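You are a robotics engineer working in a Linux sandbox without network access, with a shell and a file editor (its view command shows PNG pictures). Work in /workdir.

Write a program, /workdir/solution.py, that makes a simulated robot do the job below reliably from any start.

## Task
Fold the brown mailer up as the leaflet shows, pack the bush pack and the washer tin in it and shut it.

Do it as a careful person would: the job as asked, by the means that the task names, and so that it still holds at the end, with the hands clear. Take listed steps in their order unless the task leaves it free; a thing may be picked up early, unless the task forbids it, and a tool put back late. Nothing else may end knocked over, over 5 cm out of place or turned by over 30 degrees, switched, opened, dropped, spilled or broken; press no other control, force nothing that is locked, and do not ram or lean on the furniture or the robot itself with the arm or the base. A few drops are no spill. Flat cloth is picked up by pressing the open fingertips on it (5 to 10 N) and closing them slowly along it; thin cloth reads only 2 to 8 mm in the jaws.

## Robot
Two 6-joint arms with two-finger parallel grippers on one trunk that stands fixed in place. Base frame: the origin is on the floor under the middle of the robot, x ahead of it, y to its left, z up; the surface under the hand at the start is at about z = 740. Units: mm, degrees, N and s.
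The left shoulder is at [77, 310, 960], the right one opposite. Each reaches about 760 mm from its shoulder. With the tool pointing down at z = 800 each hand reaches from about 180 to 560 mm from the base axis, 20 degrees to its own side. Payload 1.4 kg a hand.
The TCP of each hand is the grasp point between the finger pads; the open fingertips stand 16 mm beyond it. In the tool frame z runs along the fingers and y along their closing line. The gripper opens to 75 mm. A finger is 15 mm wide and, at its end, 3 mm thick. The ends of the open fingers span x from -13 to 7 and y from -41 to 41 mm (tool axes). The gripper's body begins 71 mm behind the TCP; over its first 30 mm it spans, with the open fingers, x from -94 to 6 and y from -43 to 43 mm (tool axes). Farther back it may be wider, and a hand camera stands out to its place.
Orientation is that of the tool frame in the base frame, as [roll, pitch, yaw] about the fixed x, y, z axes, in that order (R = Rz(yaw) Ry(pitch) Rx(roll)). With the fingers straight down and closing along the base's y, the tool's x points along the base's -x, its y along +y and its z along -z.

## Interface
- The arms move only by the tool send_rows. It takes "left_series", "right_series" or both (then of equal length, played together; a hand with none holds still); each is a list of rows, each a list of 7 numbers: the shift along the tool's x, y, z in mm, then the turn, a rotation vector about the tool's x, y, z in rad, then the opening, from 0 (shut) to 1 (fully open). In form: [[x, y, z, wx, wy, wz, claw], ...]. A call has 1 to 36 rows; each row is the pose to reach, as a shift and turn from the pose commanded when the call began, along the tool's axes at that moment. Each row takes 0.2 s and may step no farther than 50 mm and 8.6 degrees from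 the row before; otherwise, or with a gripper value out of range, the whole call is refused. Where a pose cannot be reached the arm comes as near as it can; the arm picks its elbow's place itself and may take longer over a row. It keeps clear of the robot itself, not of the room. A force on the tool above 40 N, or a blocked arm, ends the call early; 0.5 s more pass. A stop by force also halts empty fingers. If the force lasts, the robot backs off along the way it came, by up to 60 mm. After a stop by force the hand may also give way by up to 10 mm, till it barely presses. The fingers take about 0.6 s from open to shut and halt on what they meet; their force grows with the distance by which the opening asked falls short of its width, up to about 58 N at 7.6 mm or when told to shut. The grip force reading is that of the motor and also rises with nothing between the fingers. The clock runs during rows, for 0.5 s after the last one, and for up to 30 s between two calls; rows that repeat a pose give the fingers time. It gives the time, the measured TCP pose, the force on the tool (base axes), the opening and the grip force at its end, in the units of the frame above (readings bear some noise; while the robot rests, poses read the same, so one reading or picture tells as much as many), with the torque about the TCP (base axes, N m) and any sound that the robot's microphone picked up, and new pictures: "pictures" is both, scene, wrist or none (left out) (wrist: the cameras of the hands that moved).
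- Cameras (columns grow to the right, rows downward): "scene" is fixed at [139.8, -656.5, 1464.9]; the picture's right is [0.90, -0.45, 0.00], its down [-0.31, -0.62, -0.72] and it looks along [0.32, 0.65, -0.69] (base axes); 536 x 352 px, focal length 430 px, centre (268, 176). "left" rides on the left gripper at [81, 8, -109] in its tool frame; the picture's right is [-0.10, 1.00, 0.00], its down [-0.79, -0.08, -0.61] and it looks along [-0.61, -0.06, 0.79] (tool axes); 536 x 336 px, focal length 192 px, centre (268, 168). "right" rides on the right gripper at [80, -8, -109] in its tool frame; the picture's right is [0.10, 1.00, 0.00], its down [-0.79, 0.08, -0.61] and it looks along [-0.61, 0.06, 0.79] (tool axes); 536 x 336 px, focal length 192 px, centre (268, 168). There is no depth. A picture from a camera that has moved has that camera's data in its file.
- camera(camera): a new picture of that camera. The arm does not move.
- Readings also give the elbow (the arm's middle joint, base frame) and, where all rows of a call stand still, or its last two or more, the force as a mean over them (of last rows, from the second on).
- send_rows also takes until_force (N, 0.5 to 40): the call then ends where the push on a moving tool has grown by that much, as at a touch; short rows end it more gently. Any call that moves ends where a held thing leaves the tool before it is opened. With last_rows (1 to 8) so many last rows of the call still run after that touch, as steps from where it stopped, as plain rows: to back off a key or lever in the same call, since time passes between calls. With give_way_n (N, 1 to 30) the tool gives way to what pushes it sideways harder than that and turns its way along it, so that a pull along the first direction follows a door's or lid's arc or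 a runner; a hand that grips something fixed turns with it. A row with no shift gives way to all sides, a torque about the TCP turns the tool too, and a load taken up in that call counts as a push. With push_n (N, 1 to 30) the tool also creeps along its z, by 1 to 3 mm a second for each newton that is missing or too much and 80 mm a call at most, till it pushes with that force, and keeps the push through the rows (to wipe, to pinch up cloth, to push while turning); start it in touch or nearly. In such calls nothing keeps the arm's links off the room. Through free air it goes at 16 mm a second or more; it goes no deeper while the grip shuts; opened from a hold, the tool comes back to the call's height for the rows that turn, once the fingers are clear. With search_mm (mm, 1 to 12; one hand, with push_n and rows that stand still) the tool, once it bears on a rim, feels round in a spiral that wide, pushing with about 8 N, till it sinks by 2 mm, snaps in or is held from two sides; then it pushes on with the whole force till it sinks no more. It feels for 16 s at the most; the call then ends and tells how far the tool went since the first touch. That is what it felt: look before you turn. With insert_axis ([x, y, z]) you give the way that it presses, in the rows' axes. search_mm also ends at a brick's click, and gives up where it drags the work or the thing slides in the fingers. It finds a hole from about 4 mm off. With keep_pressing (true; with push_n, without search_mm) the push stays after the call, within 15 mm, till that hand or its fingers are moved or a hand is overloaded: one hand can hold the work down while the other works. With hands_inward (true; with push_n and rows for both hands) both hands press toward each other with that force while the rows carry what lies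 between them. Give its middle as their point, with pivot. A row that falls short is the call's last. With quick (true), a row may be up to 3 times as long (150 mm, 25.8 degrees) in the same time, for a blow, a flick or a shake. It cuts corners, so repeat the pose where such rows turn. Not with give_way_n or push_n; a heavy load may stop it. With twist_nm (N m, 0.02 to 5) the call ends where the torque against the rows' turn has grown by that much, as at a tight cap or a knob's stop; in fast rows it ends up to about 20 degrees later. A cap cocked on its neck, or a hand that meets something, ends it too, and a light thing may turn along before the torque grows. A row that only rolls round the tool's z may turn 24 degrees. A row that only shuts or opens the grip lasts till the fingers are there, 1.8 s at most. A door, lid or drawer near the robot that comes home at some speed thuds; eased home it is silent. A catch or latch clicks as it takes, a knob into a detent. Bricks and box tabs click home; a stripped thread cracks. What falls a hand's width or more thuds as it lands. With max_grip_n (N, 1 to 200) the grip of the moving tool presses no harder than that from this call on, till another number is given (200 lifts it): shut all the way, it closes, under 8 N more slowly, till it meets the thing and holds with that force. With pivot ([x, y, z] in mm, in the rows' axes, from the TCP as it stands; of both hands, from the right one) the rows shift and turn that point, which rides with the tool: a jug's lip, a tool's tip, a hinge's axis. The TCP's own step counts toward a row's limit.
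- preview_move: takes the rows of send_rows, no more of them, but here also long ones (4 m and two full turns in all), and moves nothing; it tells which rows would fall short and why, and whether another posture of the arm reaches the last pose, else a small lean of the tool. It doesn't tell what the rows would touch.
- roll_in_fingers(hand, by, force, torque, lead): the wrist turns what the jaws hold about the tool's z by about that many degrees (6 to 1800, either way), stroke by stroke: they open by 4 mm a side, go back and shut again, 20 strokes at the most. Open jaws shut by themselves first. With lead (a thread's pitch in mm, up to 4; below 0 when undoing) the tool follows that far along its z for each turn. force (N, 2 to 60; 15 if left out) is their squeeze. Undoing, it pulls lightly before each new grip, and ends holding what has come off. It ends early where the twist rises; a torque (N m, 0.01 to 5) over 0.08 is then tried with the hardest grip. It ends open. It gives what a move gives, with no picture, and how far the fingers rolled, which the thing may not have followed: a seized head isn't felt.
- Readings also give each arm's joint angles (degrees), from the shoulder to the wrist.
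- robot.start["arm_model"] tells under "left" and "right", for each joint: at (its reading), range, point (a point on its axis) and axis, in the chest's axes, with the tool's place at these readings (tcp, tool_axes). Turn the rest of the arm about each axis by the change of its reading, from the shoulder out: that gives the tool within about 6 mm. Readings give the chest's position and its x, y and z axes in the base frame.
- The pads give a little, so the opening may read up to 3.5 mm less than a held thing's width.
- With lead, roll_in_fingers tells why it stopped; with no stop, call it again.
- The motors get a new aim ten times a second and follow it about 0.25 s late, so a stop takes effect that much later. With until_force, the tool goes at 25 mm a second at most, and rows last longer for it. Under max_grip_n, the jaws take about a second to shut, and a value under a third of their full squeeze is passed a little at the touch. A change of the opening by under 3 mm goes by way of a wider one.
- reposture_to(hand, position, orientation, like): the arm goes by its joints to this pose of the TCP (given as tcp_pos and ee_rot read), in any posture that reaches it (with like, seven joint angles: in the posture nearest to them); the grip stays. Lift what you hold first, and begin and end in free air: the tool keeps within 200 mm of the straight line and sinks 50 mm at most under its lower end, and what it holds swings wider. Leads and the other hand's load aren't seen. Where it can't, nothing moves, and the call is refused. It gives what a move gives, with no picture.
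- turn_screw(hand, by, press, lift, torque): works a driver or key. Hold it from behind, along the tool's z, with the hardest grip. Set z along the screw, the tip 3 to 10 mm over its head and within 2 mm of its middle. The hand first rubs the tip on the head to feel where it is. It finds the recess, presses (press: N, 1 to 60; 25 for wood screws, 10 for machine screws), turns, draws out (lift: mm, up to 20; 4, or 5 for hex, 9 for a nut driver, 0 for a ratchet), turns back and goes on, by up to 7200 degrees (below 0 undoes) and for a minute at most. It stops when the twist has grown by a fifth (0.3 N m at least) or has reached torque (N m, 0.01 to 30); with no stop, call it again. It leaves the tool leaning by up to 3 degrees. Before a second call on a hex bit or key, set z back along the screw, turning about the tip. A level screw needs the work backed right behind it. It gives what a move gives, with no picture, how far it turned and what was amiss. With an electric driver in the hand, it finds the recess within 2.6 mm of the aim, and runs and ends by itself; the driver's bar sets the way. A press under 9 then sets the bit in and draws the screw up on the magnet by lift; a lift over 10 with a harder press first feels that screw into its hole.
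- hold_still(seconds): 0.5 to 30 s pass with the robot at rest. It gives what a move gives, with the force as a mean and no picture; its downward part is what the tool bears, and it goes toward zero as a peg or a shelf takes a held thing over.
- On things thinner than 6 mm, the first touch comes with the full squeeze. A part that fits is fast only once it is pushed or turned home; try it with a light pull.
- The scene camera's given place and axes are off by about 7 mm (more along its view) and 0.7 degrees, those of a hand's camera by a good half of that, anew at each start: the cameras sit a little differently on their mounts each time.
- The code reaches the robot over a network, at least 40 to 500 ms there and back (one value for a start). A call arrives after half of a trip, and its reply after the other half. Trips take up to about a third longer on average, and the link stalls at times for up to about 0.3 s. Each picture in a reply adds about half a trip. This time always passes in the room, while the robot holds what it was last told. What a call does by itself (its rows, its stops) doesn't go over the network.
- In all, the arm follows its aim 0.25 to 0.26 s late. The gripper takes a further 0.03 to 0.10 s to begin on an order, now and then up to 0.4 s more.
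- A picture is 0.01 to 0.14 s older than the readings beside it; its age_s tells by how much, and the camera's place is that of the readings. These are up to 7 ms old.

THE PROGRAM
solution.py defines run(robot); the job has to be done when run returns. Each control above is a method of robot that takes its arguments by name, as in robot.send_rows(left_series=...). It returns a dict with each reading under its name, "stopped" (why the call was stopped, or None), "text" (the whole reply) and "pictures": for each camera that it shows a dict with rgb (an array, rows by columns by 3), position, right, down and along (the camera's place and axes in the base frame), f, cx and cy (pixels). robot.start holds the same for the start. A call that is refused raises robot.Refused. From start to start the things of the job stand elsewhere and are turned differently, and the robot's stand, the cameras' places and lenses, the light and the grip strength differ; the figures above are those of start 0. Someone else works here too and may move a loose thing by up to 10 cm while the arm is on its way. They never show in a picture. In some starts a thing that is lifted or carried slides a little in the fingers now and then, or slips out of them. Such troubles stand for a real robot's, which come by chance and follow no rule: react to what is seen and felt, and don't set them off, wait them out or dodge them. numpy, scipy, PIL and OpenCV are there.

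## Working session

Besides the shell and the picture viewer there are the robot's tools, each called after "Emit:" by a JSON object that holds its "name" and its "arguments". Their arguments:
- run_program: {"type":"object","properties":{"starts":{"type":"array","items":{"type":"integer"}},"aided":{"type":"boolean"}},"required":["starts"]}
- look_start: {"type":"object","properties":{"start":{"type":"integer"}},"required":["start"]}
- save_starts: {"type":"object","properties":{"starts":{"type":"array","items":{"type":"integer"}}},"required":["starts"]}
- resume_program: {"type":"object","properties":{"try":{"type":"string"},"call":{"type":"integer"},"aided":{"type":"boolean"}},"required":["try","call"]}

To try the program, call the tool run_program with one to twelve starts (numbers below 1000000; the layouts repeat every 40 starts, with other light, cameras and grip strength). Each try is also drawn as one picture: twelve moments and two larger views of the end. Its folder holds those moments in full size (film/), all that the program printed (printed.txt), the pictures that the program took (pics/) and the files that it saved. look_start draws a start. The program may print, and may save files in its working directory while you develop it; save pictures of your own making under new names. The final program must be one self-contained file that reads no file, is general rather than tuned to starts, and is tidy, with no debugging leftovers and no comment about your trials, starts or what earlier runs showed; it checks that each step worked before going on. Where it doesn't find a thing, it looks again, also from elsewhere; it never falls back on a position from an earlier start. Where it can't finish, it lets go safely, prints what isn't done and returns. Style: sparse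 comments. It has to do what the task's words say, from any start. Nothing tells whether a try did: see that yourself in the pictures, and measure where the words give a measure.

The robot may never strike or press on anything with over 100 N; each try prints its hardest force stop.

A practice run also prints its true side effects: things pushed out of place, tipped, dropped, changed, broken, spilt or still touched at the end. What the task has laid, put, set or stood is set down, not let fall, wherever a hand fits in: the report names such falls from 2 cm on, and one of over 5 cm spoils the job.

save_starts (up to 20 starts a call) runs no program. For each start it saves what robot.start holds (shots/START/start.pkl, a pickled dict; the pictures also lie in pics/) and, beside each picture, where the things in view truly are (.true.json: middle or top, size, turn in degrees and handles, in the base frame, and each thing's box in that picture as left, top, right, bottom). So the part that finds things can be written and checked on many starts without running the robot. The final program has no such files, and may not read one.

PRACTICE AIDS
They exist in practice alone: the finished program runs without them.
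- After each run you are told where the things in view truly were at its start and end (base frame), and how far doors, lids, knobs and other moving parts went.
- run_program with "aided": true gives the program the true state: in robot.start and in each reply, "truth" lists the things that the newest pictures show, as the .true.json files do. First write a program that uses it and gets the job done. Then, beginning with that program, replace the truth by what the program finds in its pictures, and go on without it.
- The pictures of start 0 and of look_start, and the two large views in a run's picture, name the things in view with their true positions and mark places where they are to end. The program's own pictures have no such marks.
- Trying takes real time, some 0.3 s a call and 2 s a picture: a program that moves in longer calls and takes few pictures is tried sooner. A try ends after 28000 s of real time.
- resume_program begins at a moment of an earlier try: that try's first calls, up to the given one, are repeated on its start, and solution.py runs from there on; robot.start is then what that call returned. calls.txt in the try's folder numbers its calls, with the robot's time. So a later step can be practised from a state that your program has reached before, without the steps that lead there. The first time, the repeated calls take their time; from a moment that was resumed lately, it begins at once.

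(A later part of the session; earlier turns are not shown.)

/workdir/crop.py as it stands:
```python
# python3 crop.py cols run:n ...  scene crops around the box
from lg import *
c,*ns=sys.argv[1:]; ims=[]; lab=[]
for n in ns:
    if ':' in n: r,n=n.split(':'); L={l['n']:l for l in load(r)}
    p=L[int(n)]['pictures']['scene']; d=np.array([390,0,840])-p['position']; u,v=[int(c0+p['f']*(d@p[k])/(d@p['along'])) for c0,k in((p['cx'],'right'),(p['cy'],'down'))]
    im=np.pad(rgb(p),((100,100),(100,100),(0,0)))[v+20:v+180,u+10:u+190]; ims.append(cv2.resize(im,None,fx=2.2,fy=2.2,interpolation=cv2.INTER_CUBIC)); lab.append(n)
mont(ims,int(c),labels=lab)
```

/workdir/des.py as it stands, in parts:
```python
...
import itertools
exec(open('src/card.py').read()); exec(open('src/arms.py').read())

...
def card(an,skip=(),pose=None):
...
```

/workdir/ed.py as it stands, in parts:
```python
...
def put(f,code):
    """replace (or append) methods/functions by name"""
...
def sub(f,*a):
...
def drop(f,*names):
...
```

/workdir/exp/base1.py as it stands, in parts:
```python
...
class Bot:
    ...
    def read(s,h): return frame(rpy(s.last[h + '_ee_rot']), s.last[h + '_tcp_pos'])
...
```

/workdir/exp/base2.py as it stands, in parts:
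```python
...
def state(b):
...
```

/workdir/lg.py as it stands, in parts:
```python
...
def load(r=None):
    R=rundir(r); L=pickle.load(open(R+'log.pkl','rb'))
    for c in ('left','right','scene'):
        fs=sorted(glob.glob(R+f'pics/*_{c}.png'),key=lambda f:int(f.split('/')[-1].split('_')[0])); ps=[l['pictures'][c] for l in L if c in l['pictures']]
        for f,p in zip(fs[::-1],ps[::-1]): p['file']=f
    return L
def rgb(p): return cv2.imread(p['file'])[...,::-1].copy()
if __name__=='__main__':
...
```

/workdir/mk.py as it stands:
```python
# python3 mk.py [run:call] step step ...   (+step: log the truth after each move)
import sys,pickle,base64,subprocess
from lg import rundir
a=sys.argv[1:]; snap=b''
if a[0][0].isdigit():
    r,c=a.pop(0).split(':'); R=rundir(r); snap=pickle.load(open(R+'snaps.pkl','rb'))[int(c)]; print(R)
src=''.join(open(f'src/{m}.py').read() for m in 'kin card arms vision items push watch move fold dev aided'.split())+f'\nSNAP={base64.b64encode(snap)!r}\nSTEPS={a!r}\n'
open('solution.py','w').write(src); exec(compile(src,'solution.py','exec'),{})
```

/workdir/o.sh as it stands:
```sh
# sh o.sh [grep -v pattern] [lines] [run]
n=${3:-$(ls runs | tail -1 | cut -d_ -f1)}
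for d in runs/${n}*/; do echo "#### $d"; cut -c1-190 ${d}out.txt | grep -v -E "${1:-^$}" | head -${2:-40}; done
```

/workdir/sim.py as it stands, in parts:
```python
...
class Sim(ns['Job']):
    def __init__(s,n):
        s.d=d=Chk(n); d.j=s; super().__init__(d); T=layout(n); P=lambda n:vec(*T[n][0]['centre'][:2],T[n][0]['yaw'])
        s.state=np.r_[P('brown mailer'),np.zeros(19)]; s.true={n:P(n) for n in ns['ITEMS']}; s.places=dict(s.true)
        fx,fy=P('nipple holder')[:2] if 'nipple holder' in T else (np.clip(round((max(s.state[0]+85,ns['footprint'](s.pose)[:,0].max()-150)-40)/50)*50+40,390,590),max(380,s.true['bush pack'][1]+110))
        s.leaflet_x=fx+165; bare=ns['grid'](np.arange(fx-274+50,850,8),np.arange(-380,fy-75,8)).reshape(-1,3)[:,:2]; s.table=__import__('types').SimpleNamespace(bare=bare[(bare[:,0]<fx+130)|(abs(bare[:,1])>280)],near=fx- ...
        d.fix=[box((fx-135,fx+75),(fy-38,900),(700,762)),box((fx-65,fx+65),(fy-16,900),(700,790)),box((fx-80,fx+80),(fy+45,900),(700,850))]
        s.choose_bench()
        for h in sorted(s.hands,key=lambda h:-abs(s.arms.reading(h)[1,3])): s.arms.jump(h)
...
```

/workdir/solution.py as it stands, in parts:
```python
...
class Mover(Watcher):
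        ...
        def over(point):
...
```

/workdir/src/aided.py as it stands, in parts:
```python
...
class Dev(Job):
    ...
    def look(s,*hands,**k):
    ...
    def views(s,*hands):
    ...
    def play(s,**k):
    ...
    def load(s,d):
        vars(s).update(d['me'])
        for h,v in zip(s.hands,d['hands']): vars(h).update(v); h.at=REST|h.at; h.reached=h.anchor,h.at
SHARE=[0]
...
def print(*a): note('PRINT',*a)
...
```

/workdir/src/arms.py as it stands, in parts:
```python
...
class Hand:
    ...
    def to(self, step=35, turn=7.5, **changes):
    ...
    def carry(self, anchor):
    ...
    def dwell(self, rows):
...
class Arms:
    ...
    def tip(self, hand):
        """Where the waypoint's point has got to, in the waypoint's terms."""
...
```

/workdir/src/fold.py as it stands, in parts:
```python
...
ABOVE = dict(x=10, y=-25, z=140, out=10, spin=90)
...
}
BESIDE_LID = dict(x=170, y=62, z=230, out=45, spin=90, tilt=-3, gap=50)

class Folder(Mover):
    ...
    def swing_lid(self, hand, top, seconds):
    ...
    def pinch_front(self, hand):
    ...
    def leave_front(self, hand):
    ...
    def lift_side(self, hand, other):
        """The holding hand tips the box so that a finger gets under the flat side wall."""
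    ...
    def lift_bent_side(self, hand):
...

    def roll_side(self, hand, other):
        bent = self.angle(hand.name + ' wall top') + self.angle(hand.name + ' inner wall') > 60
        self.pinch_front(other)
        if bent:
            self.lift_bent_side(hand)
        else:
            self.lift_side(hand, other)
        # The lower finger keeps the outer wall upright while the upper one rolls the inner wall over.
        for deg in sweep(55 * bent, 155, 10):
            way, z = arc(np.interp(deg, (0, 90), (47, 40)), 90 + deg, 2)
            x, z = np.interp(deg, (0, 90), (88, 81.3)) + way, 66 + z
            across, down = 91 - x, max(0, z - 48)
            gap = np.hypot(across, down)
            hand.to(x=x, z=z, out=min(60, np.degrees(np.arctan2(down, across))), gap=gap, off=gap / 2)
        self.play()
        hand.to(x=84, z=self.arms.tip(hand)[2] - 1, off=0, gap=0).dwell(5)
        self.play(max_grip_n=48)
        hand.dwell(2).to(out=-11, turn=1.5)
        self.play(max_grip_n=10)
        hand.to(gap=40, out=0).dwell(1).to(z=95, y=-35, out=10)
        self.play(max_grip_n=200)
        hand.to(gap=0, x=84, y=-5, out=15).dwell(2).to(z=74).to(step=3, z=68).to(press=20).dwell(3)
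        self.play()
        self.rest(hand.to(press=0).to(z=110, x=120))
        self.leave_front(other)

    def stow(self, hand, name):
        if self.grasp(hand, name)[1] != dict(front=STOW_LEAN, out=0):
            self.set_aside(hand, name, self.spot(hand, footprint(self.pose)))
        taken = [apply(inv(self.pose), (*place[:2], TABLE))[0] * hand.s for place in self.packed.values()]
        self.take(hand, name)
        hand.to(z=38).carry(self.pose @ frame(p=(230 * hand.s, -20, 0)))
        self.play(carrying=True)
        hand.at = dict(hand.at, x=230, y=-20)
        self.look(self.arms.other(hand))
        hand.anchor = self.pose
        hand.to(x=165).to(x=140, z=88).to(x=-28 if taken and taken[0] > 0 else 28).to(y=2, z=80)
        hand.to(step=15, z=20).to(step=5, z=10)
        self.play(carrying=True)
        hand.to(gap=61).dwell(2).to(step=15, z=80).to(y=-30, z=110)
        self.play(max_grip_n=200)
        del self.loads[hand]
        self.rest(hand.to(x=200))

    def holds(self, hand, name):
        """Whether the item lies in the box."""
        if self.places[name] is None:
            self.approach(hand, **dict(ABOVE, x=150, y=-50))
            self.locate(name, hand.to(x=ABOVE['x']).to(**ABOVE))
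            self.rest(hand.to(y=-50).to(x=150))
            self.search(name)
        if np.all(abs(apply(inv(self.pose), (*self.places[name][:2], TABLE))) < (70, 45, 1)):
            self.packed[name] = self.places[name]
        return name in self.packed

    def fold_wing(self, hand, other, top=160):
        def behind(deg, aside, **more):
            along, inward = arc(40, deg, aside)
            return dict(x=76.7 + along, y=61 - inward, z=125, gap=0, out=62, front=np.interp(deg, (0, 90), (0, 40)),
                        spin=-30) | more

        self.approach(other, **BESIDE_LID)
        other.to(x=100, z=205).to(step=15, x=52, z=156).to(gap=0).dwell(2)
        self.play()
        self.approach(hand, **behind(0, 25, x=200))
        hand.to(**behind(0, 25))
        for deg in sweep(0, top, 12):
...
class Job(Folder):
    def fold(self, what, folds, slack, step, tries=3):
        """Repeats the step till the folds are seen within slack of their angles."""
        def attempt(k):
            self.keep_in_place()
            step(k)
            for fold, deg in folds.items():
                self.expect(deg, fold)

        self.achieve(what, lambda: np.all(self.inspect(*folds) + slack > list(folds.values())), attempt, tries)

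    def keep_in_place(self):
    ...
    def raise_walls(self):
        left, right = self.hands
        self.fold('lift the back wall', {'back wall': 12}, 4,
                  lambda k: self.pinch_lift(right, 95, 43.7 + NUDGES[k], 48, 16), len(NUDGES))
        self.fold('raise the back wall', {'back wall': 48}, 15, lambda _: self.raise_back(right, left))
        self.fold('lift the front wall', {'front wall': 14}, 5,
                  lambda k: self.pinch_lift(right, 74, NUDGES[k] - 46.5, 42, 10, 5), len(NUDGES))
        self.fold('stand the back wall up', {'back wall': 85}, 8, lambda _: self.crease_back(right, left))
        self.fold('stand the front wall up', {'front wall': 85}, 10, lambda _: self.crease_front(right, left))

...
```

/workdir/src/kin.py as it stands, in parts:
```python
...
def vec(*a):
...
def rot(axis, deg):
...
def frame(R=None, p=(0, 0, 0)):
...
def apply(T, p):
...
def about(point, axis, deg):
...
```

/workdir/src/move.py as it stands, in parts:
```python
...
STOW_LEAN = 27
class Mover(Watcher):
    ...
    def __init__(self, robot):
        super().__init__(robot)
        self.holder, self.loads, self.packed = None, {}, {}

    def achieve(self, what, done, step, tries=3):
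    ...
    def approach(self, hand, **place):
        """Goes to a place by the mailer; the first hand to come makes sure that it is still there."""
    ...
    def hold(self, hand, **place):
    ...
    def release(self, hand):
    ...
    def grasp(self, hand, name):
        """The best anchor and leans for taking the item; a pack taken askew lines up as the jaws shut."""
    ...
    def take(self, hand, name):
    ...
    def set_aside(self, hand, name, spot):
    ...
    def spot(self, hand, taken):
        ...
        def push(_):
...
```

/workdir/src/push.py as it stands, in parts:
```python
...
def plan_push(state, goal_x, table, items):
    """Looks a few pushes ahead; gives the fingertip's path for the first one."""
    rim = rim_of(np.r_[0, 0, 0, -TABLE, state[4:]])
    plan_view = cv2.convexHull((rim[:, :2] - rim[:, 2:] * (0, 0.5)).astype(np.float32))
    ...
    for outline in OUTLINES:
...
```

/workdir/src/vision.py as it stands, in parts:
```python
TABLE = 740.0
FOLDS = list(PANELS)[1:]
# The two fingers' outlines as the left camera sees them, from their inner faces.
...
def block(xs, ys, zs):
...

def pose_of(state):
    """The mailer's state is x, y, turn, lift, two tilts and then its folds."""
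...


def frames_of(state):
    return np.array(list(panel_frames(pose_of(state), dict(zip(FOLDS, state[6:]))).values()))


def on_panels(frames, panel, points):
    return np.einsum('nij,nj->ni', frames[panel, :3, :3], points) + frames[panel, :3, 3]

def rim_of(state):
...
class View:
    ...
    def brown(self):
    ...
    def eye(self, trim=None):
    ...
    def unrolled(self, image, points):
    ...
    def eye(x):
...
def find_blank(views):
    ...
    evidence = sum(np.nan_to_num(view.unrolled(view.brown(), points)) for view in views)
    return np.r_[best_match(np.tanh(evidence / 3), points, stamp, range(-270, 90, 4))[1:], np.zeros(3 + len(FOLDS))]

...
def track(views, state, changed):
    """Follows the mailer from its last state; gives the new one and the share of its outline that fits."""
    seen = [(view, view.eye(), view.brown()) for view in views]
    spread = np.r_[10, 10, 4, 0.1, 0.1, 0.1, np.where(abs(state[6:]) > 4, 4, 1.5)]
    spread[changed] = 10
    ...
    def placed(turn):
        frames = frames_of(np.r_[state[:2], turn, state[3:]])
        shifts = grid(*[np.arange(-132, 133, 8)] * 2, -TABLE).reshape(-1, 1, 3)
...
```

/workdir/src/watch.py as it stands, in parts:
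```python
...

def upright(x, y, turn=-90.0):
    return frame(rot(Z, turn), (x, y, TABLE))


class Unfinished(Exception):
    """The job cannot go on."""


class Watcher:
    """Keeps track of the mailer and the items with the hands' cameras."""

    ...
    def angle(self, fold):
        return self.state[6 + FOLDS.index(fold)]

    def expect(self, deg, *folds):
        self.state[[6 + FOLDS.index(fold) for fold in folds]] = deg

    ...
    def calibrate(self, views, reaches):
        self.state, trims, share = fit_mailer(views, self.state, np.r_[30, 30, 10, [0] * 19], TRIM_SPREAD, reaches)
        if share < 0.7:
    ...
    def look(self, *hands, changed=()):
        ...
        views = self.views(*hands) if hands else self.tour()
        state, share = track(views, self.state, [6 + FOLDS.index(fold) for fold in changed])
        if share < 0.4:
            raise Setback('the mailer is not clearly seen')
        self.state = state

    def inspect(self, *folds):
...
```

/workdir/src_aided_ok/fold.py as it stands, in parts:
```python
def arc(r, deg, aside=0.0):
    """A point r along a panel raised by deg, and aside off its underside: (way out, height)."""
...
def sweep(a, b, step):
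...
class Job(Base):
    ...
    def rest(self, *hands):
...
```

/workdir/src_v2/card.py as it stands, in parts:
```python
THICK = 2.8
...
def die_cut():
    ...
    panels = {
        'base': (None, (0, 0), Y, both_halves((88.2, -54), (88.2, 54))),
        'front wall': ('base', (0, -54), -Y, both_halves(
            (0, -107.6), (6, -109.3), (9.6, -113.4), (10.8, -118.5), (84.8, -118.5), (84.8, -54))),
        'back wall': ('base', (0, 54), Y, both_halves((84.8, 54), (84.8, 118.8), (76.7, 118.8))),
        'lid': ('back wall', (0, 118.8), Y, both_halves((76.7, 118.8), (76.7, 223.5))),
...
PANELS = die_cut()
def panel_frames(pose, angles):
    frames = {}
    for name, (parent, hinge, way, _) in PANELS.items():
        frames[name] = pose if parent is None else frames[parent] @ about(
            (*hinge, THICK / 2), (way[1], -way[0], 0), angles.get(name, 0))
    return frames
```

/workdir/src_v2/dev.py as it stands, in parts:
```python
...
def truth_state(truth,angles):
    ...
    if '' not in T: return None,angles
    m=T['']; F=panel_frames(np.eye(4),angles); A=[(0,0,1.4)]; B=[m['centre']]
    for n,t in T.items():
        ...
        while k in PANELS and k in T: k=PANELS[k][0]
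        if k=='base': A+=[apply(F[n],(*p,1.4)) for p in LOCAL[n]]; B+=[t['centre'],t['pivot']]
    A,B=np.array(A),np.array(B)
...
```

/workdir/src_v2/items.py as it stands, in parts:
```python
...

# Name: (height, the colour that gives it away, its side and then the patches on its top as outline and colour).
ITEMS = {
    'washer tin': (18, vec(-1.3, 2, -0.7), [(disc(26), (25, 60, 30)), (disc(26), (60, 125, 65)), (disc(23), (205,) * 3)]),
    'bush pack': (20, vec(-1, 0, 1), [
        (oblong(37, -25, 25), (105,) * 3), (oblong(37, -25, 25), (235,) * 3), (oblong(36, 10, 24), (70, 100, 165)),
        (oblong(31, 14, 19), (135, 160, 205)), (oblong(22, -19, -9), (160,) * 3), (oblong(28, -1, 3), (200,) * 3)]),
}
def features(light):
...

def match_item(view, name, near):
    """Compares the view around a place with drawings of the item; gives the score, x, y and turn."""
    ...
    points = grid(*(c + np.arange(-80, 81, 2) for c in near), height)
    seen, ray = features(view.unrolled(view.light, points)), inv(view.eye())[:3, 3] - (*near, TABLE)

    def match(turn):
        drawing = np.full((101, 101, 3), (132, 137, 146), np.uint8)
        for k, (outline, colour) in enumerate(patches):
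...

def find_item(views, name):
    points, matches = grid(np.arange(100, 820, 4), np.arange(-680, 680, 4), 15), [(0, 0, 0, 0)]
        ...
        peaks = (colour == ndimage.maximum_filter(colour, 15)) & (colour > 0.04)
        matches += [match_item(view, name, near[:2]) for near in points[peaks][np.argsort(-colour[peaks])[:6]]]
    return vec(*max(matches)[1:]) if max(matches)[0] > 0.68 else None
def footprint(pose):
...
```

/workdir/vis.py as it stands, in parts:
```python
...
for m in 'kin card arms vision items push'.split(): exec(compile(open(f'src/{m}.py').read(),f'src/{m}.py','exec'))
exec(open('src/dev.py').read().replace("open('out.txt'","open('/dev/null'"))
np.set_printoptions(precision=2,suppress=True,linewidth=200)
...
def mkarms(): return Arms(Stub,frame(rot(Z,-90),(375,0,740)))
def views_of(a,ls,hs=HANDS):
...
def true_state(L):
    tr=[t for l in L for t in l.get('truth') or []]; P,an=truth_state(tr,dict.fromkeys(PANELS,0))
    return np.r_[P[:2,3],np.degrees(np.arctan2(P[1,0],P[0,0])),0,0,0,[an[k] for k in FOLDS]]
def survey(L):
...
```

```bash
cd /workdir && cat > t.py <<'E'
from ed import *
sub('src/card.py',"'base': (None, (0, 0), Y,","'base': (None, (0, 54), -Y,","'back wall': ('base',","'back wall': (None,",
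'''    frames = {}
    for name, (parent, hinge, way, _) in PANELS.items():
        frames[name] = pose if parent is None else frames[parent] @ about(
            (*hinge, THICK / 2), (way[1], -way[0], 0), angles.get(name, 0))
''','''    """The blank rocks on its back crease, so the base and the back wall have their angles to the table."""
    frames = {}
    for name, (parent, hinge, way, _) in PANELS.items():
        frames[name] = frames.get(parent, pose) @ about((*hinge, THICK / 2), (way[1], -way[0], 0), angles[name])
''')
sub('src/dev.py',"F=panel_frames(np.eye(4),angles)","F=panel_frames(np.eye(4),dict.fromkeys(PANELS,0)|angles)","if k=='base':","if k in ('base',None):")
sub('src/push.py',"rim_of(np.r_[0, 0, 0, -TABLE, state[4:]])","rim_of(np.r_[0, 0, 0, state[3:]]) - TABLE * Z")
drop('src/watch.py','upright')
s=open('src/vision.py').read()
a=s.index('def pose_of'); b=s.index('def on_panels')
s=s[:a]+'''def upright(x, y, turn=-90.0):
    return frame(rot(Z, turn), (x, y, TABLE))


def frames_of(state):
    """The mailer's state is x, y, turn and then the angles of its folds."""
    return np.array(list(panel_frames(upright(*state[:3]), dict(zip(FOLDS, state[3:]))).values()))


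'''+s[b:]
open('src/vision.py','w').write(s)
sub('src/vision.py',"list(PANELS)[1:]","list(PANELS)","np.r_[10, 10, 4, 0.1, 0.1, 0.1, np.where(abs(state[6:]) > 4, 4, 1.5)]","np.r_[10, 10, 4, 0.1, np.clip(abs(state[4:]), 1, 4)]","np.zeros(3 + len(FOLDS))","np.zeros(len(FOLDS))")
sub('src/watch.py',"self.state[6 + FOLDS.index(fold)]","self.state[indices([fold])[0]]","[[6 + FOLDS.index(fold) for fold in folds]]","[indices(folds)]","[0] * 19","[0] * len(FOLDS)",
"class Unfinished",'''def indices(folds):
    return [3 + FOLDS.index(fold) for fold in folds]


class Unfinished''',"[6 + FOLDS.index(fold) for fold in changed])","indices(changed))","        self.state = state\n","""        kept = [0, 1, 2] + indices((*changed, 'back wall', 'front wall', 'lid'))
        self.state[kept] = state[kept]
""")
sub('src/aided.py',"        vars(s).update(d['me'])\n","        vars(s).update(d['me']); s.state=np.r_[s.state[:3],0,s.state[6:]] if len(s.state)==22 else s.state\n")
sub('sim.py','np.zeros(19)','np.zeros(17)','state[6:]','state[3:]')
sub('vis.py',"0,0,0,[an[k] for k in FOLDS]","[an.get(k,0) for k in FOLDS]",'np.zeros(19)','np.zeros(17)')
sub('src/items.py','def match_item(view, name, near):','def match_item(view, name, near, ground):','(132, 137, 146), np.uint8','ground, np.uint8','def find_item(views, name):','def find_item(views, name, ground=TABLE_COLOUR):',
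'match_item(view, name, near[:2])','match_item(view, name, near[:2], ground)','# Name: (height','TABLE_COLOUR, CARD_COLOUR = (132, 137, 146), (160, 130, 90)\n# Name: (height')
E
python3 t.py; cat >> vis.py <<'E'
def at(run,*ns):
    L=load(run); a=mkarms(); lk=[l['look'] for l in L if 'look' in l and l['n']<=max(ns)+3][-1]
    for h in a.hands: h.trim,h.mount,h.table_tint=lk['cal'][h.name]
    fix=lambda s:np.r_[s[:3],0,s[6:]] if len(s)==22 else s
    return views_of(a,[l for l in L if l['n'] in ns]),fix(lk['before']),fix(lk['after'])
E
cat > t.py <<'E'
from vis import *
for ns in ((238,239),(253,254),(223,224)):
    vs,b,a=at(56,*ns); st,sh=track(vs,b,[5,3]); print(st[:6],sh)
vs,b,a=at(56,506)
for g in (TABLE_COLOUR,CARD_COLOUR): print(match_item(vs[0],'washer tin',(395,-34),g),find_item(vs,'washer tin',g),find_item(vs,'bush pack',g),match_item(vs[0],'bush pack',(395,-34),g))
print(vs[0].rgb[100,250],vs[0].rgb[75,255],vs[0].rgb[25,250])
E
python3 t.py
```

```text
Traceback (most recent call last):
  File "/workdir/t.py", line 3, in <module>
    vs,b,a=at(56,*ns); st,sh=track(vs,b,[5,3]); print(st[:6],sh)
           ~~^^^^^^^^
  File "/workdir/vis.py", line 39, in at
    return views_of(a,[l for l in L if l['n'] in ns]),fix(lk['before']),fix(lk['after'])
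           ~~~~~~~~^^^^^^^^^^^^^^^^^^^^^^^^^^^^^^^^^^
  File "/workdir/vis.py", line 16, in views_of
    a.reply=l; o.append(View(a,h)); o[-1].n=l['n']
                        ~~~~^^^^^
  File "src/vision.py", line 94, in __init__
    self.hand, self.joints, self.gap = hand, arms.joints(hand), arms.opening(hand)
                                             ~~~~~~~~~~~^^^^^^
  File "src/arms.py", line 130, in joints
    return joints_for(hand.name, self.reading(hand))[0]
                                 ~~~~~~~~~~~~^^^^^^
  File "src/arms.py", line 126, in reading
    R = Rotation.from_euler('xyz', self.reply[hand.name + '_ee_rot'], degrees=True).as_matrix()
                                   ~~~~~~~~~~^^^^^^^^^^^^^^^^^^^^^^^
KeyError: 'left_ee_rot'
```

```bash
cd /workdir && python3 - <<'E'
from ed import *
sub('lg.py',"    return L\n","""    for a,b in zip(L,L[1:]):
        if b['call']=='camera': b.update({k:v for k,v in a.items() if k not in b and k not in('look','truth')})
    return L
""")
E
python3 t.py
```

```text
[386.2   -0.57 -88.48   8.32   1.19   0.82] 0.9573560767590619
[389.    -1.04 -87.5   20.53   2.22   0.14] 0.971677559912854
[384.66   0.22 -89.62   0.16  -0.06  -0.34] 0.9893842887473461
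(np.float32(0.43830535), np.float64(389.0), np.float64(-32.0), 0) None None (np.float32(0.4214993), np.float64(401.0), np.float64(-22.0), np.float64(225.0))
(np.float32(0.5249829), np.float64(389.0), np.float64(-30.0), 0) None None (np.float32(0.40300804), np.float64(381.0), np.float64(-14.0), np.float64(103.5))
[162. 145. 118.] [245. 253. 251.] [22. 15.  7.]
```

```bash
cd /workdir && cat > t.py <<'E'
from ed import *
sub('src/items.py','def match_item(view, name, near, ground):','def match_item(view, name, near):','ground, np.uint8','(132, 137, 146), np.uint8','def find_item(views, name, ground=TABLE_COLOUR):','def find_item(views, name):',
'match_item(view, name, near[:2], ground)','match_item(view, name, near[:2])','TABLE_COLOUR, CARD_COLOUR = (132, 137, 146), (160, 130, 90)\n','',
"""    seen, ray = features(view.unrolled(view.light, points)), inv""","""    light = view.unrolled(view.light, points)
    light[view.unrolled(view.brown(), points) > 0] = np.nanpercentile(light[..., 1], 60)
    seen, ray = features(light), inv""")
E
python3 t.py; cat > t.py <<'E'
from vis import *
vs,b,a=at(56,506)
print(vec(*match_item(vs[0],'washer tin',(395,-34))),find_item(vs,'washer tin'),find_item(vs,'bush pack'),vec(*match_item(vs[0],'bush pack',(395,-34))))
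E
python3 t.py; cat it.py
```

```text
[  0.72 389.   -28.     0.  ] [390. -28.   0.] None [  0.46 403.   -22.   225.  ]
from vis import *
import warnings; warnings.simplefilter('ignore')
mi=match_item; M=[]
import vis
def mm(*a): r=mi(*a); M.append(r); return r
vis.match_item=mm
for s in (2,6,9,15,23,28,1,34):
    L=load(f'42s{s}'); a,vs,st,share=survey(L[3:]); print(s,end=' ')
    for name in ITEMS:
        t=[t for l in L for t in l.get('truth') or [] if t['name']==name][-1]; M.clear(); t0=time.time()
        r=find_item(vs,name); m=np.array(M); good=np.linalg.norm(m[:,1:3]-t['centre'][:2],axis=1)<70
        print('|',np.sort(m[good,0])[::-1][:3],m[~good][m[~good,0].argmax()][:3],end=' ')
    print()
```

```bash
cd /workdir && cat > t.py <<'E'
from ed import *
put('src/fold.py','''
    def stow(self, hand, name):
        if self.grasp(hand, name)[1] != dict(front=STOW_LEAN, out=0):
            self.set_aside(hand, name, self.spot(hand, footprint(self.pose)))
        slot = -28 if self.cargo.sum() * hand.s > 0 else 28
        self.take(hand, name)
        hand.to(z=38).carry(self.pose @ frame(p=(230 * hand.s, -20, 0)))
        self.play(carrying=True)
        hand.at = dict(hand.at, x=230, y=-20)
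        self.look(self.arms.other(hand))
        hand.anchor = self.pose
        hand.to(x=165).to(x=140, z=88).to(x=slot).to(y=4, z=80).to(step=15, z=20).to(step=5, z=10)
        self.play(carrying=True)
        hand.to(gap=61).dwell(2).to(step=15, z=80).to(y=-30, z=110)
        self.play(max_grip_n=200)
        del self.loads[hand]
        self.rest(hand.to(x=200))

    def holds(self, hand, name, area):
        """Whether about that much of the box's floor is covered."""
        if self.places[name] is None:
            self.approach(hand, **dict(ABOVE, x=150, y=-50))
            view, = self.views(hand.to(x=ABOVE['x']).to(**ABOVE))
            self.rest(hand.to(y=-50).to(x=150))
            floor = block(range(-76, 77), range(-48, 49), [20])
            self.cargo = floor[view.unrolled(view.brown(), apply(self.pose, floor[None]))[0] < 0, 0]
        return len(self.cargo) > area

    def raise_back(self, hand, other):
        front = np.interp(self.state[0], (250, 310), (6, 22))
        self.hold(other, x=65, y=-15, out=45, front=front, spin=100, gap=15)
        self.expect(self.angle('back wall') + self.angle('base'), 'back wall')
        self.expect(0, 'base')
        self.swing_lid(hand, 83 + front, 3)
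        self.release(other)

    def roll_side(self, hand, other):
        bent = self.inspect(*(f'{hand.name} {part}' for part in SIDE_WALL))[1:].sum() > 60
        self.pinch_front(other)
        if bent:
            self.lift_bent_side(hand)
        else:
            self.lift_side(hand, other)
        # The lower finger keeps the outer wall upright while the upper one rolls the inner wall over.
        for deg in sweep(55 * bent, 155, 10):
            way, z = arc(np.interp(deg, (0, 90), (47, 42)), 90 + deg, 2)
            x, z = np.interp(deg, (0, 90), (88, 81.3)) + way, 66 + z
            across, down = 91 - x, max(0, z - 48)
            gap = np.hypot(across, down)
            hand.to(x=x, z=z, out=min(60, np.degrees(np.arctan2(down, across))), gap=gap, off=gap / 2)
        self.play()
        locked = self.click_tabs(hand)
        hand.to(gap=40, out=0).dwell(1).to(z=95, y=-35, out=10)
        self.play(max_grip_n=200)
        if not locked:
            hand.to(gap=0, x=84, y=-5, out=15).dwell(2).to(z=74).to(step=3, z=68).to(press=20).dwell(3).to(press=0)
        self.rest(hand.to(z=110, x=120))
        self.leave_front(other)

    def fold(self, what, folds, slack, step, tries=3):
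        """Repeats the step till the folds are seen within slack of their angles."""
        def attempt(k):
            step(k)
            for fold, deg in folds.items():
                self.expect(deg, fold)

        self.work(what, lambda: np.all(self.inspect(*folds) + slack > list(folds.values())), attempt, tries)

    def lock_sides(self):
        for hand, other in self.pairs:
            locked = {f'{hand.name} {part}': deg for part, deg in SIDE_WALL.items()}
            self.fold(f'lock the {hand.name} side wall', locked, (12, 90, 90), lambda _: self.roll_side(hand, other), 4)
            self.expect([*locked.values(), 90, 90], *locked, hand.name + ' front ear', hand.name + ' back ear')

    def pack(self):
        for hand, name, area in zip((self.right, self.left), ITEMS, (1100, 4000)):
            self.work(f'pack the {name}', lambda: self.holds(hand, name, area), lambda _: self.stow(hand, name), 5)
''')
sub('src/fold.py','    def roll_side','''    def click_tabs(self, hand):
        """Rocking the pinch one way lifts the tabs over the floor; the other way sinks them into their slots."""
        self.arms.heard, z = '', self.arms.tip(hand)[2] - 1
        for rock, grip in ((6, 12), (9, 20), (12, 28)):
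            hand.to(x=64, z=z, gap=34, off=17, out=-rock).to(x=83, off=0, gap=0).dwell(4).to(out=rock - 6, turn=2).dwell(1)
            self.play(max_grip_n=48)
            hand.dwell(2).to(out=-11, turn=1.5)
            self.play(max_grip_n=grip)
            if self.arms.heard.count('click') >= 2:
                return True
        return False

    def roll_side''',
'    def fold(self','''    def work(self, what, done, step, tries=3):
        def attempt(k):
            self.keep_in_place()
            step(k)

        self.achieve(what, done, attempt, tries)

    def fold(self''',
"self.fold('lift the back wall', {'back wall': 12}, 4,","self.work('lift the back wall', lambda: self.inspect('back wall', 'base').sum() > 8,",
"        self.fold('raise the back wall', {'back wall': 48}, 15,","        self.fold('raise the back wall', {'back wall': 48, 'base': 0}, 15,",
"BESIDE_LID =","SIDE_WALL = {'outer wall': 90, 'wall top': 80, 'inner wall': 100}\nBESIDE_LID =")
sub('src/move.py',"self.holder, self.loads, self.packed = None, {}, {}","self.holder, self.loads, self.cargo = None, {}, vec()")
E
python3 t.py; python3 it.py; python3 mk.py 56s28:391 '+lock_sides()' '+pack()' '+prepare_lid()' '+shut_lid()'
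```

```text
2 | [0.85 0.85 0.84] [  0.31 766.   -62.  ] | [0.84 0.82 0.8 ] [   0.52  400.   -202.  ] 
6 | [0.87 0.85] [  0.33 406.   248.  ] | [0.89 0.89 0.88] [  0.47 306.   162.  ] 
9 | [0.94 0.91 0.91] [  0.38 394.   696.  ] | [0.86 0.84 0.83] [  0.49 656.   236.  ] 
15 | [0.82 0.44] [  0.29 376.   700.  ] | [0.85 0.83 0.81] [  0.49 618.   -36.  ] 
23 | [0.92 0.91 0.91] [  0.23 490.   560.  ] | [0.86 0.73] [   0.54  336.   -238.  ] 
28 | [0.89 0.78] [  0.22 614.   410.  ] | [0.84 0.84 0.83] [  0.44 390.   680.  ] 
1 | [0.83 0.77] [  0.27 628.   584.  ] | [0.83 0.8  0.79] [  0.53 326.   186.  ] 
34 | [0.93 0.87 0.76] [  0.41 796.    -2.  ] | [0.81 0.78 0.78] [  0.49 790.   162.  ] 
runs/056_start28/
```

Emit:
{"name": "resume_program", "arguments": {"try": "056_start28", "call": 391, "aided": true}}

```text
start 28: the program ran to its end; ended at 1108 s after 196 calls; force stops 0; side effects: none; picture: runs/057_start28/film.png
truly, at the start (base frame, mm): brown mailer middle [506.0, -272.0, 741.0], turned 146.0 degrees; bush pack middle [582.0, 97.0, 750.0], turned 75.0 degrees; brown mailer inside top [504.0, -275.0, 743.0], turned 146.0 degrees; washer tin middle [596.0, -527.0, 749.0], turned 149.0 degrees; sealing sleeve middle [423.0, 360.0, 749.0], turned -90.0 degrees; sealing sleeve middle [419.0, 420.0, 749.0], turned -90.0 degrees; blanking slide middle [491.0, 465.0, 799.0], turned -90.0 degrees; sealing sleeve middle [423.0, 480.0, 749.0], turned -90.0 degrees; test nipple middle [492.0, 380.0, 766.0], turned -90.0 degrees; blanking slide middle [539.0, 465.0, 799.0], turned -90.0 degrees; test nipple middle [540.0, 380.0, 766.0], turned -90.0 degrees; nipple holder middle [540.0, 380.0, 750.0], turned -90.0 degrees; brown mailer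 tuck flap middle [366.0, -482.0, 741.0], turned to -0.0 degrees (shut 90.0, open 0.0); slide holder middle [540.0, 465.0, 755.0], turned -90.0 degrees; brown mailer right lid wing middle [327.0, -359.0, 741.0], turned to 0.0 degrees (shut 90.0, open 0.0); blanking slide middle [587.0, 465.0, 799.0], turned -90.0 degrees
truly, at the end (base frame, mm): brown mailer middle [404.0, -39.0, 741.0], turned -93.0 degrees; bush pack middle [404.0, -5.0, 753.0], turned 175.0 degrees; brown mailer inside top [408.0, -39.0, 743.0], turned -93.0 degrees; washer tin middle [404.0, -81.0, 752.0], turned 149.0 degrees; brown mailer right lid wing middle [407.0, -116.0, 843.0], turned to 90.0 degrees (shut 90.0, open 0.0); sealing sleeve middle [423.0, 360.0, 749.0], turned -90.0 degrees; brown mailer right wall top middle [399.0, -124.0, 807.0], turned to 88.6 degrees (shut 90.0, open 0.0); sealing sleeve middle [419.0, 420.0, 749.0], turned -90.0 degrees; test nipple middle [492.0, 380.0, 766.0], turned -90.0 degrees; brown mailer right outer wall middle [399.0, -127.0, 774.0], turned to 89.6 degrees (shut 90.0, open 0.0); blanking slide middle [491.0, 465.0, 799.0], turned -90.0 degrees; brown mailer right inner wall middle [400.0, -120.0, 775.0], turned to 90.7 degrees (shut 90.0, open 0.0); brown mailer tuck flap middle [381.0, -38.0, 893.0], turned to 76.3 degrees (shut 90.0, open 0.0); test nipple middle [540.0, 380.0, 766.0], turned -90.0 degrees; sealing sleeve middle [423.0, 480.0, 749.0], turned -90.0 degrees; brown mailer left lid wing middle [415.0, 38.0, 843.0], turned to 89.7 degrees (shut 90.0, open 0.0)
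truly, parts that move: brown mailer tuck flap turns from 90 (shut) to 0 (open) degrees: -0 at the start, -0 to 131.8 on the way, 76.3 at the end; brown mailer right lid wing turns from 90 (shut) to 0 (open) degrees: 0 at the start, -0.2 to 152.9 on the way, 90 at the end; brown mailer right inner wall turns from 90 (shut) to 0 (open) degrees: 0 at the start, 0 to 113.1 on the way, 90.7 at the end; brown mailer left inner wall turns from 90 (shut) to 0 (open) degrees: 0 at the start, 0 to 112.4 on the way, 86.2 at the end; brown mailer right wall top turns from 90 (shut) to 0 (open) degrees: 0 at the start, 0 to 98.6 on the way, 88.6 at the end; brown mailer left wall top turns from 90 (shut) to 0 (open) degrees: -0 at the start, -0.7 to 98.1 on the way, 93.2 at the end; brown mailer right outer wall turns from 90 (shut) to 0 (open) degrees: -0 at the start, -0 to 90.4 on the way, 89.6 at the end; brown mailer left outer wall turns from 90 (shut) to 0 (open) degrees: 0 at the start, -0.3 to 90.4 on the way, 89.5 at the end
```

```bash
cd /workdir && sh o.sh 'look 0.9.*)  | err' 120
```

```text
#### runs/057_start28/
== +lock_sides() @ 391 t 717
-- lock the right side wall
  399 (396.6 -2.5 0.2 y-87.1 t0) F90 | l e[0,0,0] F[0,-1,1] op2
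  400 (396.9 -1.4 14.7 y-86.9 t10) lO10 | l e[0,1,1] F[0,-1,4] op2 | r e[0,0,1] F[0,-1,2] op0
  401 (397.1 -1.4 14.8 y-86.8 t10) rO4 | r e[1,-1,-1] F[-1,-2,2] op0
  402 (399.0 -0.0 0.2 y-86.6 t0) rO90 rT99 rI50 lO2 | l e[0,1,1] F[2,-1,1] op2 | r e[-4,3,4] F[-1,0,4] op29
  403 (398.4 0.4 0.2 y-86.3 t0) rfe90 rT67 rI113 | r e[-2,3,2] F[-3,2,2] op8
  ! 404 heard: click, click
  404 (398.6 0.6 0.2 y-86.3 t0) rT80 rI101 | r e[-2,2,1] F[6,-2,1] op13
  405 (398.4 0.2 0.2 y-86.5 t0)  | r e[1,1,-1] F[-2,3,-1] op40
-- lock the left side wall
  417 (398.0 -0.2 0.3 y-86.7 t0)  | r e[-1,0,1] F[-1,1,0] op2
  418 (398.9 -1.3 14.5 y-87.0 t9)  | l e[1,1,0] F[1,0,2] op0 | r e[0,1,1] F[0,-1,4] op2
  419 (398.9 -1.1 14.4 y-87.1 t9) lO5 lT2 | l e[0,0,-1] F[0,-1,1] op0
  420 (399.6 -1.4 0.1 y-87.0 t0) lfe94 lO90 lT98 lI51 | l e[-1,3,3] F[-1,-1,4] op29 | r e[0,1,1] F[2,0,1] op2
  421 (399.7 -1.7 0.1 y-87.2 t0) lfe90 lT68 lI112 | l e[1,3,3] F[-1,1,4] op8
  ! 422 heard: click, click
  422 (399.7 -1.7 0.2 y-87.1 t0) lT80 lI101 | l e[2,2,2] F[7,-2,3] op13
  423 (399.5 -1.2 0.2 y-87.0 t0)  | l e[0,0,-1] F[-3,3,0] op40
== +pack() @ 431 t 801
-- pack the washer tin
438 washer tin [594,-522,0] [596,-527,749,149,0]
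441 washer tin [594,-520,0] [596,-527,749,149,0]
  442 (399.1 -0.9 0.0 y-87.2 t0)  | r e[0,0,1] F[0,1,2] op50
  443 (399.3 -1.1 0.0 y-86.9 t0)  | r e[0,-2,-2] F[-1,4,-2] op50
  446 (399.4 -1.0 0.0 y-87.0 t0)  | r e[0,-1,1] F[1,0,1] op50
  447 (398.3 -3.1 0.1 y-86.1 t0)  | r e[-1,1,0] F[-3,3,0] op61
-- pack the bush pack
465 bush pack [510,292,171] [521,289,750,169,0]
468 bush pack [512,292,171] [521,289,750,169,0]
  469 (398.0 -3.0 -0.0 y-86.0 t0)  | l e[0,0,1] F[-1,0,1] op50
  470 (398.4 -3.0 -0.0 y-86.0 t0)  | l e[1,-5,-2] F[-1,4,-4] op50
  473 (398.3 -3.0 -0.0 y-86.1 t0)  | l e[2,-2,0] F[1,-2,0] op50
  474 (397.5 -1.8 -0.0 y-86.9 t0) lbe90 | l e[-2,0,-1] F[-4,3,0] op61
== +prepare_lid() @ 486 t 885
-- fold the right lid wing
  494 (397.5 -1.8 0.0 y-86.9 t0)  | l e[0,0,0] F[1,-4,-1] op2
  495 (396.2 1.4 0.1 y-87.5 t0) rW153 | r e[2,0,-1] F[2,-4,2] op0
-- fold the left lid wing
  508 (396.7 0.5 -0.0 y-87.2 t0)  | r e[-1,1,0] F[0,0,0] op2
  509 (394.9 -1.1 0.1 y-86.8 t0) lW151 | l e[1,-1,-2] F[3,-4,5] op0
-- fold the tuck flap
  522 (394.9 -1.0 0.1 y-86.7 t0)  | l e[0,0,1] F[1,0,0] op2
  523 (397.0 1.0 0.1 y-85.9 t0) B83 Lid2 Tk83 | r e[0,-1,-2] F[1,0,1] op2
== +shut_lid() @ 532 t 1005
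-- shut the lid
  540 (397.0 0.9 -0.1 y-86.0 t0)  | l e[0,-1,-3] F[0,7,-3] op0
  541 (396.9 0.9 -0.1 y-86.0 t0) B86 Lid14 Tk116 | r e[2,7,-1] F[-2,5,5] op62
  542 (397.1 1.0 -0.1 y-86.0 t0) B89 Tk121 | r e[1,2,-3] F[-1,5,3] op42
  543 (396.9 1.0 0.1 y-86.0 t0) B91 Lid18 Tk125 | r e[1,7,-1] F[-2,4,3] op42
  544 (396.9 1.0 -0.0 y-86.0 t0) Lid25 Tk130 | r e[0,12,3] F[-1,3,5] op42
  545 (396.9 1.0 0.0 y-86.0 t0) Lid36 | r e[0,13,6] F[0,1,4] op42
  546 (397.0 0.9 0.0 y-85.9 t0) Lid43 | r e[0,13,8] F[1,-1,7] op42
  547 (396.9 1.0 0.0 y-85.9 t0) Lid49 Tk132 | r e[0,13,10] F[-1,0,4] op42
  548 (397.2 0.9 0.0 y-86.0 t0) Lid43 Tk94 | r e[-1,21,14] F[4,-4,12] op75
  549 (397.3 1.1 0.1 y-86.0 t0) Lid48 Tk102 | r e[0,29,18] F[4,-3,21] op75
  551 (368.1 -1.4 0.0 y-87.3 t0) Lid27 Tk76 | r e[1,1,-1] F[0,0,-3] op74
  562 (386.4 -49.9 1.4 y-84.5 t1) Tk71 lT88 lI92 | l e[-16,11,18] F[4,-1,10] op2
  572 (413.5 2.6 1.5 y-98.9 t2) Lid30 rT89 rI91 | r e[-15,13,16] F[0,1,7] op2
  582 (422.2 -12.6 1.3 y-87.0 t1) lT93 lI86 | l e[-14,13,17] F[0,-1,13] op2
FAILED Unfinished('bring the box back')
```

```bash
cd /workdir && python3 lg.py 3 0.8 57:542r 545r 547r 548r 549r 551r && cp v/a.png v/b.png && python3 crop.py 3 57:541 542 545 547 548 549; grep -h -A16 "== shut" $(grep -l "== shut" runs/*/out.txt | tail -1) | cut -c1-60,120-220; sh o.sh zzz 200 | grep -E "^5(3|5|6)[0-9] look"; sed -n '/def shut/,$p' src_aided_ok/fold.py
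```

```text
== shut(R,L)
287  (387.0 14.0 -0.1 y-86.7 t0) Tk48 rbe89 rO90 rT79 rI100 5 | l e[-1,0,0] F[1,-1,0] op75
289  (387.1 14.0 -0.0 y-86.7 t0) F89 B83 Lid2 rbe89 rO90 rT7op0
291  (387.3 14.0 0.0 y-86.6 t0) F89 B84 Lid28 Tk114 rbe89 rTp62
293 18 (387.3 14.0 -0.0 y-86.6 t0) B84 Lid24 Tk117 rbe89 rT7,5] op42
295 30 (387.2 14.0 0.1 y-86.6 t0) B85 Lid31 Tk121 rbe90 rT793] op42
297 42 (387.2 14.1 -0.0 y-86.6 t0) F89 B86 Lid40 Tk122 rT79  op42
299 54 (387.2 14.0 0.0 y-86.6 t0) F89 B86 Lid52 Tk121 rT79 rp42
301 62 (387.2 14.0 0.1 y-86.6 t0) F89 B86 Lid59 Tk120 rT79 r op42
303 68 (387.2 14.2 -0.0 y-86.6 t0) F89 B86 Lid66 Tk120 rT79  op42
305  (385.7 13.9 0.0 y-87.3 t0) F89 B87 Lid73 Tk100 rfe90 rT75
307  (380.0 10.9 0.1 y-89.0 t0) F89 B89 Lid93 Tk86 rfe90 rT7 op74
310  (380.1 11.0 0.0 y-88.9 t0) F89 B89 Lid93 Tk86 rbe90 rT7p74
314  (380.0 10.9 -0.0 y-88.9 t0) rfe90 rbe90 rT79 rI100 rW92
316  (380.0 10.9 -0.0 y-88.9 t0) rfe90 rbe90 rT79 rI100 rW92
   snap 317 t 599.2
531 look 0.92 (397.0 1.0 -0.0 y-86.0 t0)  | err [-2,-6,0] Tk=50 rW=97
535 look 0.93 (397.0 1.0 -0.0 y-86.0 t0)  | err [-2,-6,0] Tk=49 rW=97
539 look 0.95 (397.0 1.0 -0.0 y-86.0 t0) Lid2 Tk48 | err [-3,-5,0] rW=97
557 look 0.90 (368.0 -1.5 -0.1 y-87.3 t0)  | err [-3,-5,0] rW=97
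561 look 0.92 (368.3 -2.4 0.0 y-87.1 t0)  | err [-1,-5,1] rW=97
567 look 0.92 (389.9 -44.6 -0.0 y-99.0 t0)  | err [-3,-6,1] rW=97 lT=80 lI=100
    def shut(self, hand, other):
        def astride(lid, tuck, tilt, gap=42, aside=2, front=4.5, rear=2.5):
            along, down = way_of(90 + lid), way_of(90 + lid + tuck)
            r = 38 if gap > 42 else np.linalg.solve(np.c_[-down, -along], 39 * way_of(tilt))[0]
            y, z = vec(np.interp(lid, (10, 60), (hinge, 57)), 66.2) + 104.7 * along + r * down + aside * way_of(lid + tuck)
            force = front * way_of(lid + tuck) + rear * way_of(lid)
            return dict(x=0, y=y, z=z, gap=gap, off=gap / 2, out=24, tilt=tilt, spin=90, fy=-force[0], press=force[1],
                        bear=0.5)

        self.look(hand, other)
        hinge = 54 + arc(65, self.angles['back wall'])[0]
        lean = self.angles['back wall'] + self.angles['lid'] - 90
        self.approach(other, x=170, y=95, z=80, out=56, front=-13, gap=0)
        other.to(x=110, z=25).to(x=15).to(y=hinge + 4)
        self.peek(other)
        self.approach(hand, **astride(0, 50, 8, 62, 2, 0, 0) | dict(x=140, z=235))
        hand.to(x=0, z=225).to(step=15, **astride(lean, 50, 8, 62, 6, 0, 0))
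        for lid, tuck in ((lean, 70), (lean + 6, 90), (12, 108)):
            hand.to(step=10, **astride(lid, tuck, 8, 62, rear=0))
        self.peek(hand)
        for lid, tilt in ((18, 8), (30, 12), (42, 18), (54, 26), (62, 30), (68, 34)):
            hand.to(step=10, **astride(lid, 112, tilt))
            self.peek(hand, tag=lid)
        y, z = vec(hand.at['y'], hand.at['z']) + 42 * way_of(34)
        hand.at.update(y=y, z=z, off=-21, bear=-0.5)
        hand.to(gap=OPEN, off=-OPEN / 2, tilt=10, z=z - 6, y=y - 2, fy=0, press=4, bear=1, step=6, turn=4)
        self.peek(hand)
        hand.to(step=4, y=-18, z=66, press=10)
        self.peek(hand)
        self.arms.wait(12)
        hand.to(step=4, z=80, press=0).to(z=150)
        self.peek(hand)
        other.to(y=85).to(x=120).to(x=180, z=100)
        self.rest(hand, other)
        self.look()
        self.arms.wait(30)
        self.look()

    def take(self, hand, name):
        place = self.item(hand, name)
        hand.anchor = place
        self.arms.jump(hand, x=0, y=-30, z=150, out=0, front=27)
        hand.to(y=0, z=45).to(step=12, z=7).to(gap=0).dwell(4)
        self.peek(hand, max_grip_n=30)
        hand.to(y=-15, z=130)
        self.play(carrying=True)

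    def stage(self, hand, name):
        self.take(hand, name)
        hand.anchor = self.bench
        self.arms.jump(hand, x=260, y=120, z=130)
        hand.to(y=135, z=30).to(step=6, z=7)
        self.play(carrying=True)
        hand.to(gap=OPEN).dwell(2).to(z=120)
        self.play(max_grip_n=200)
        self.rest(hand)
```

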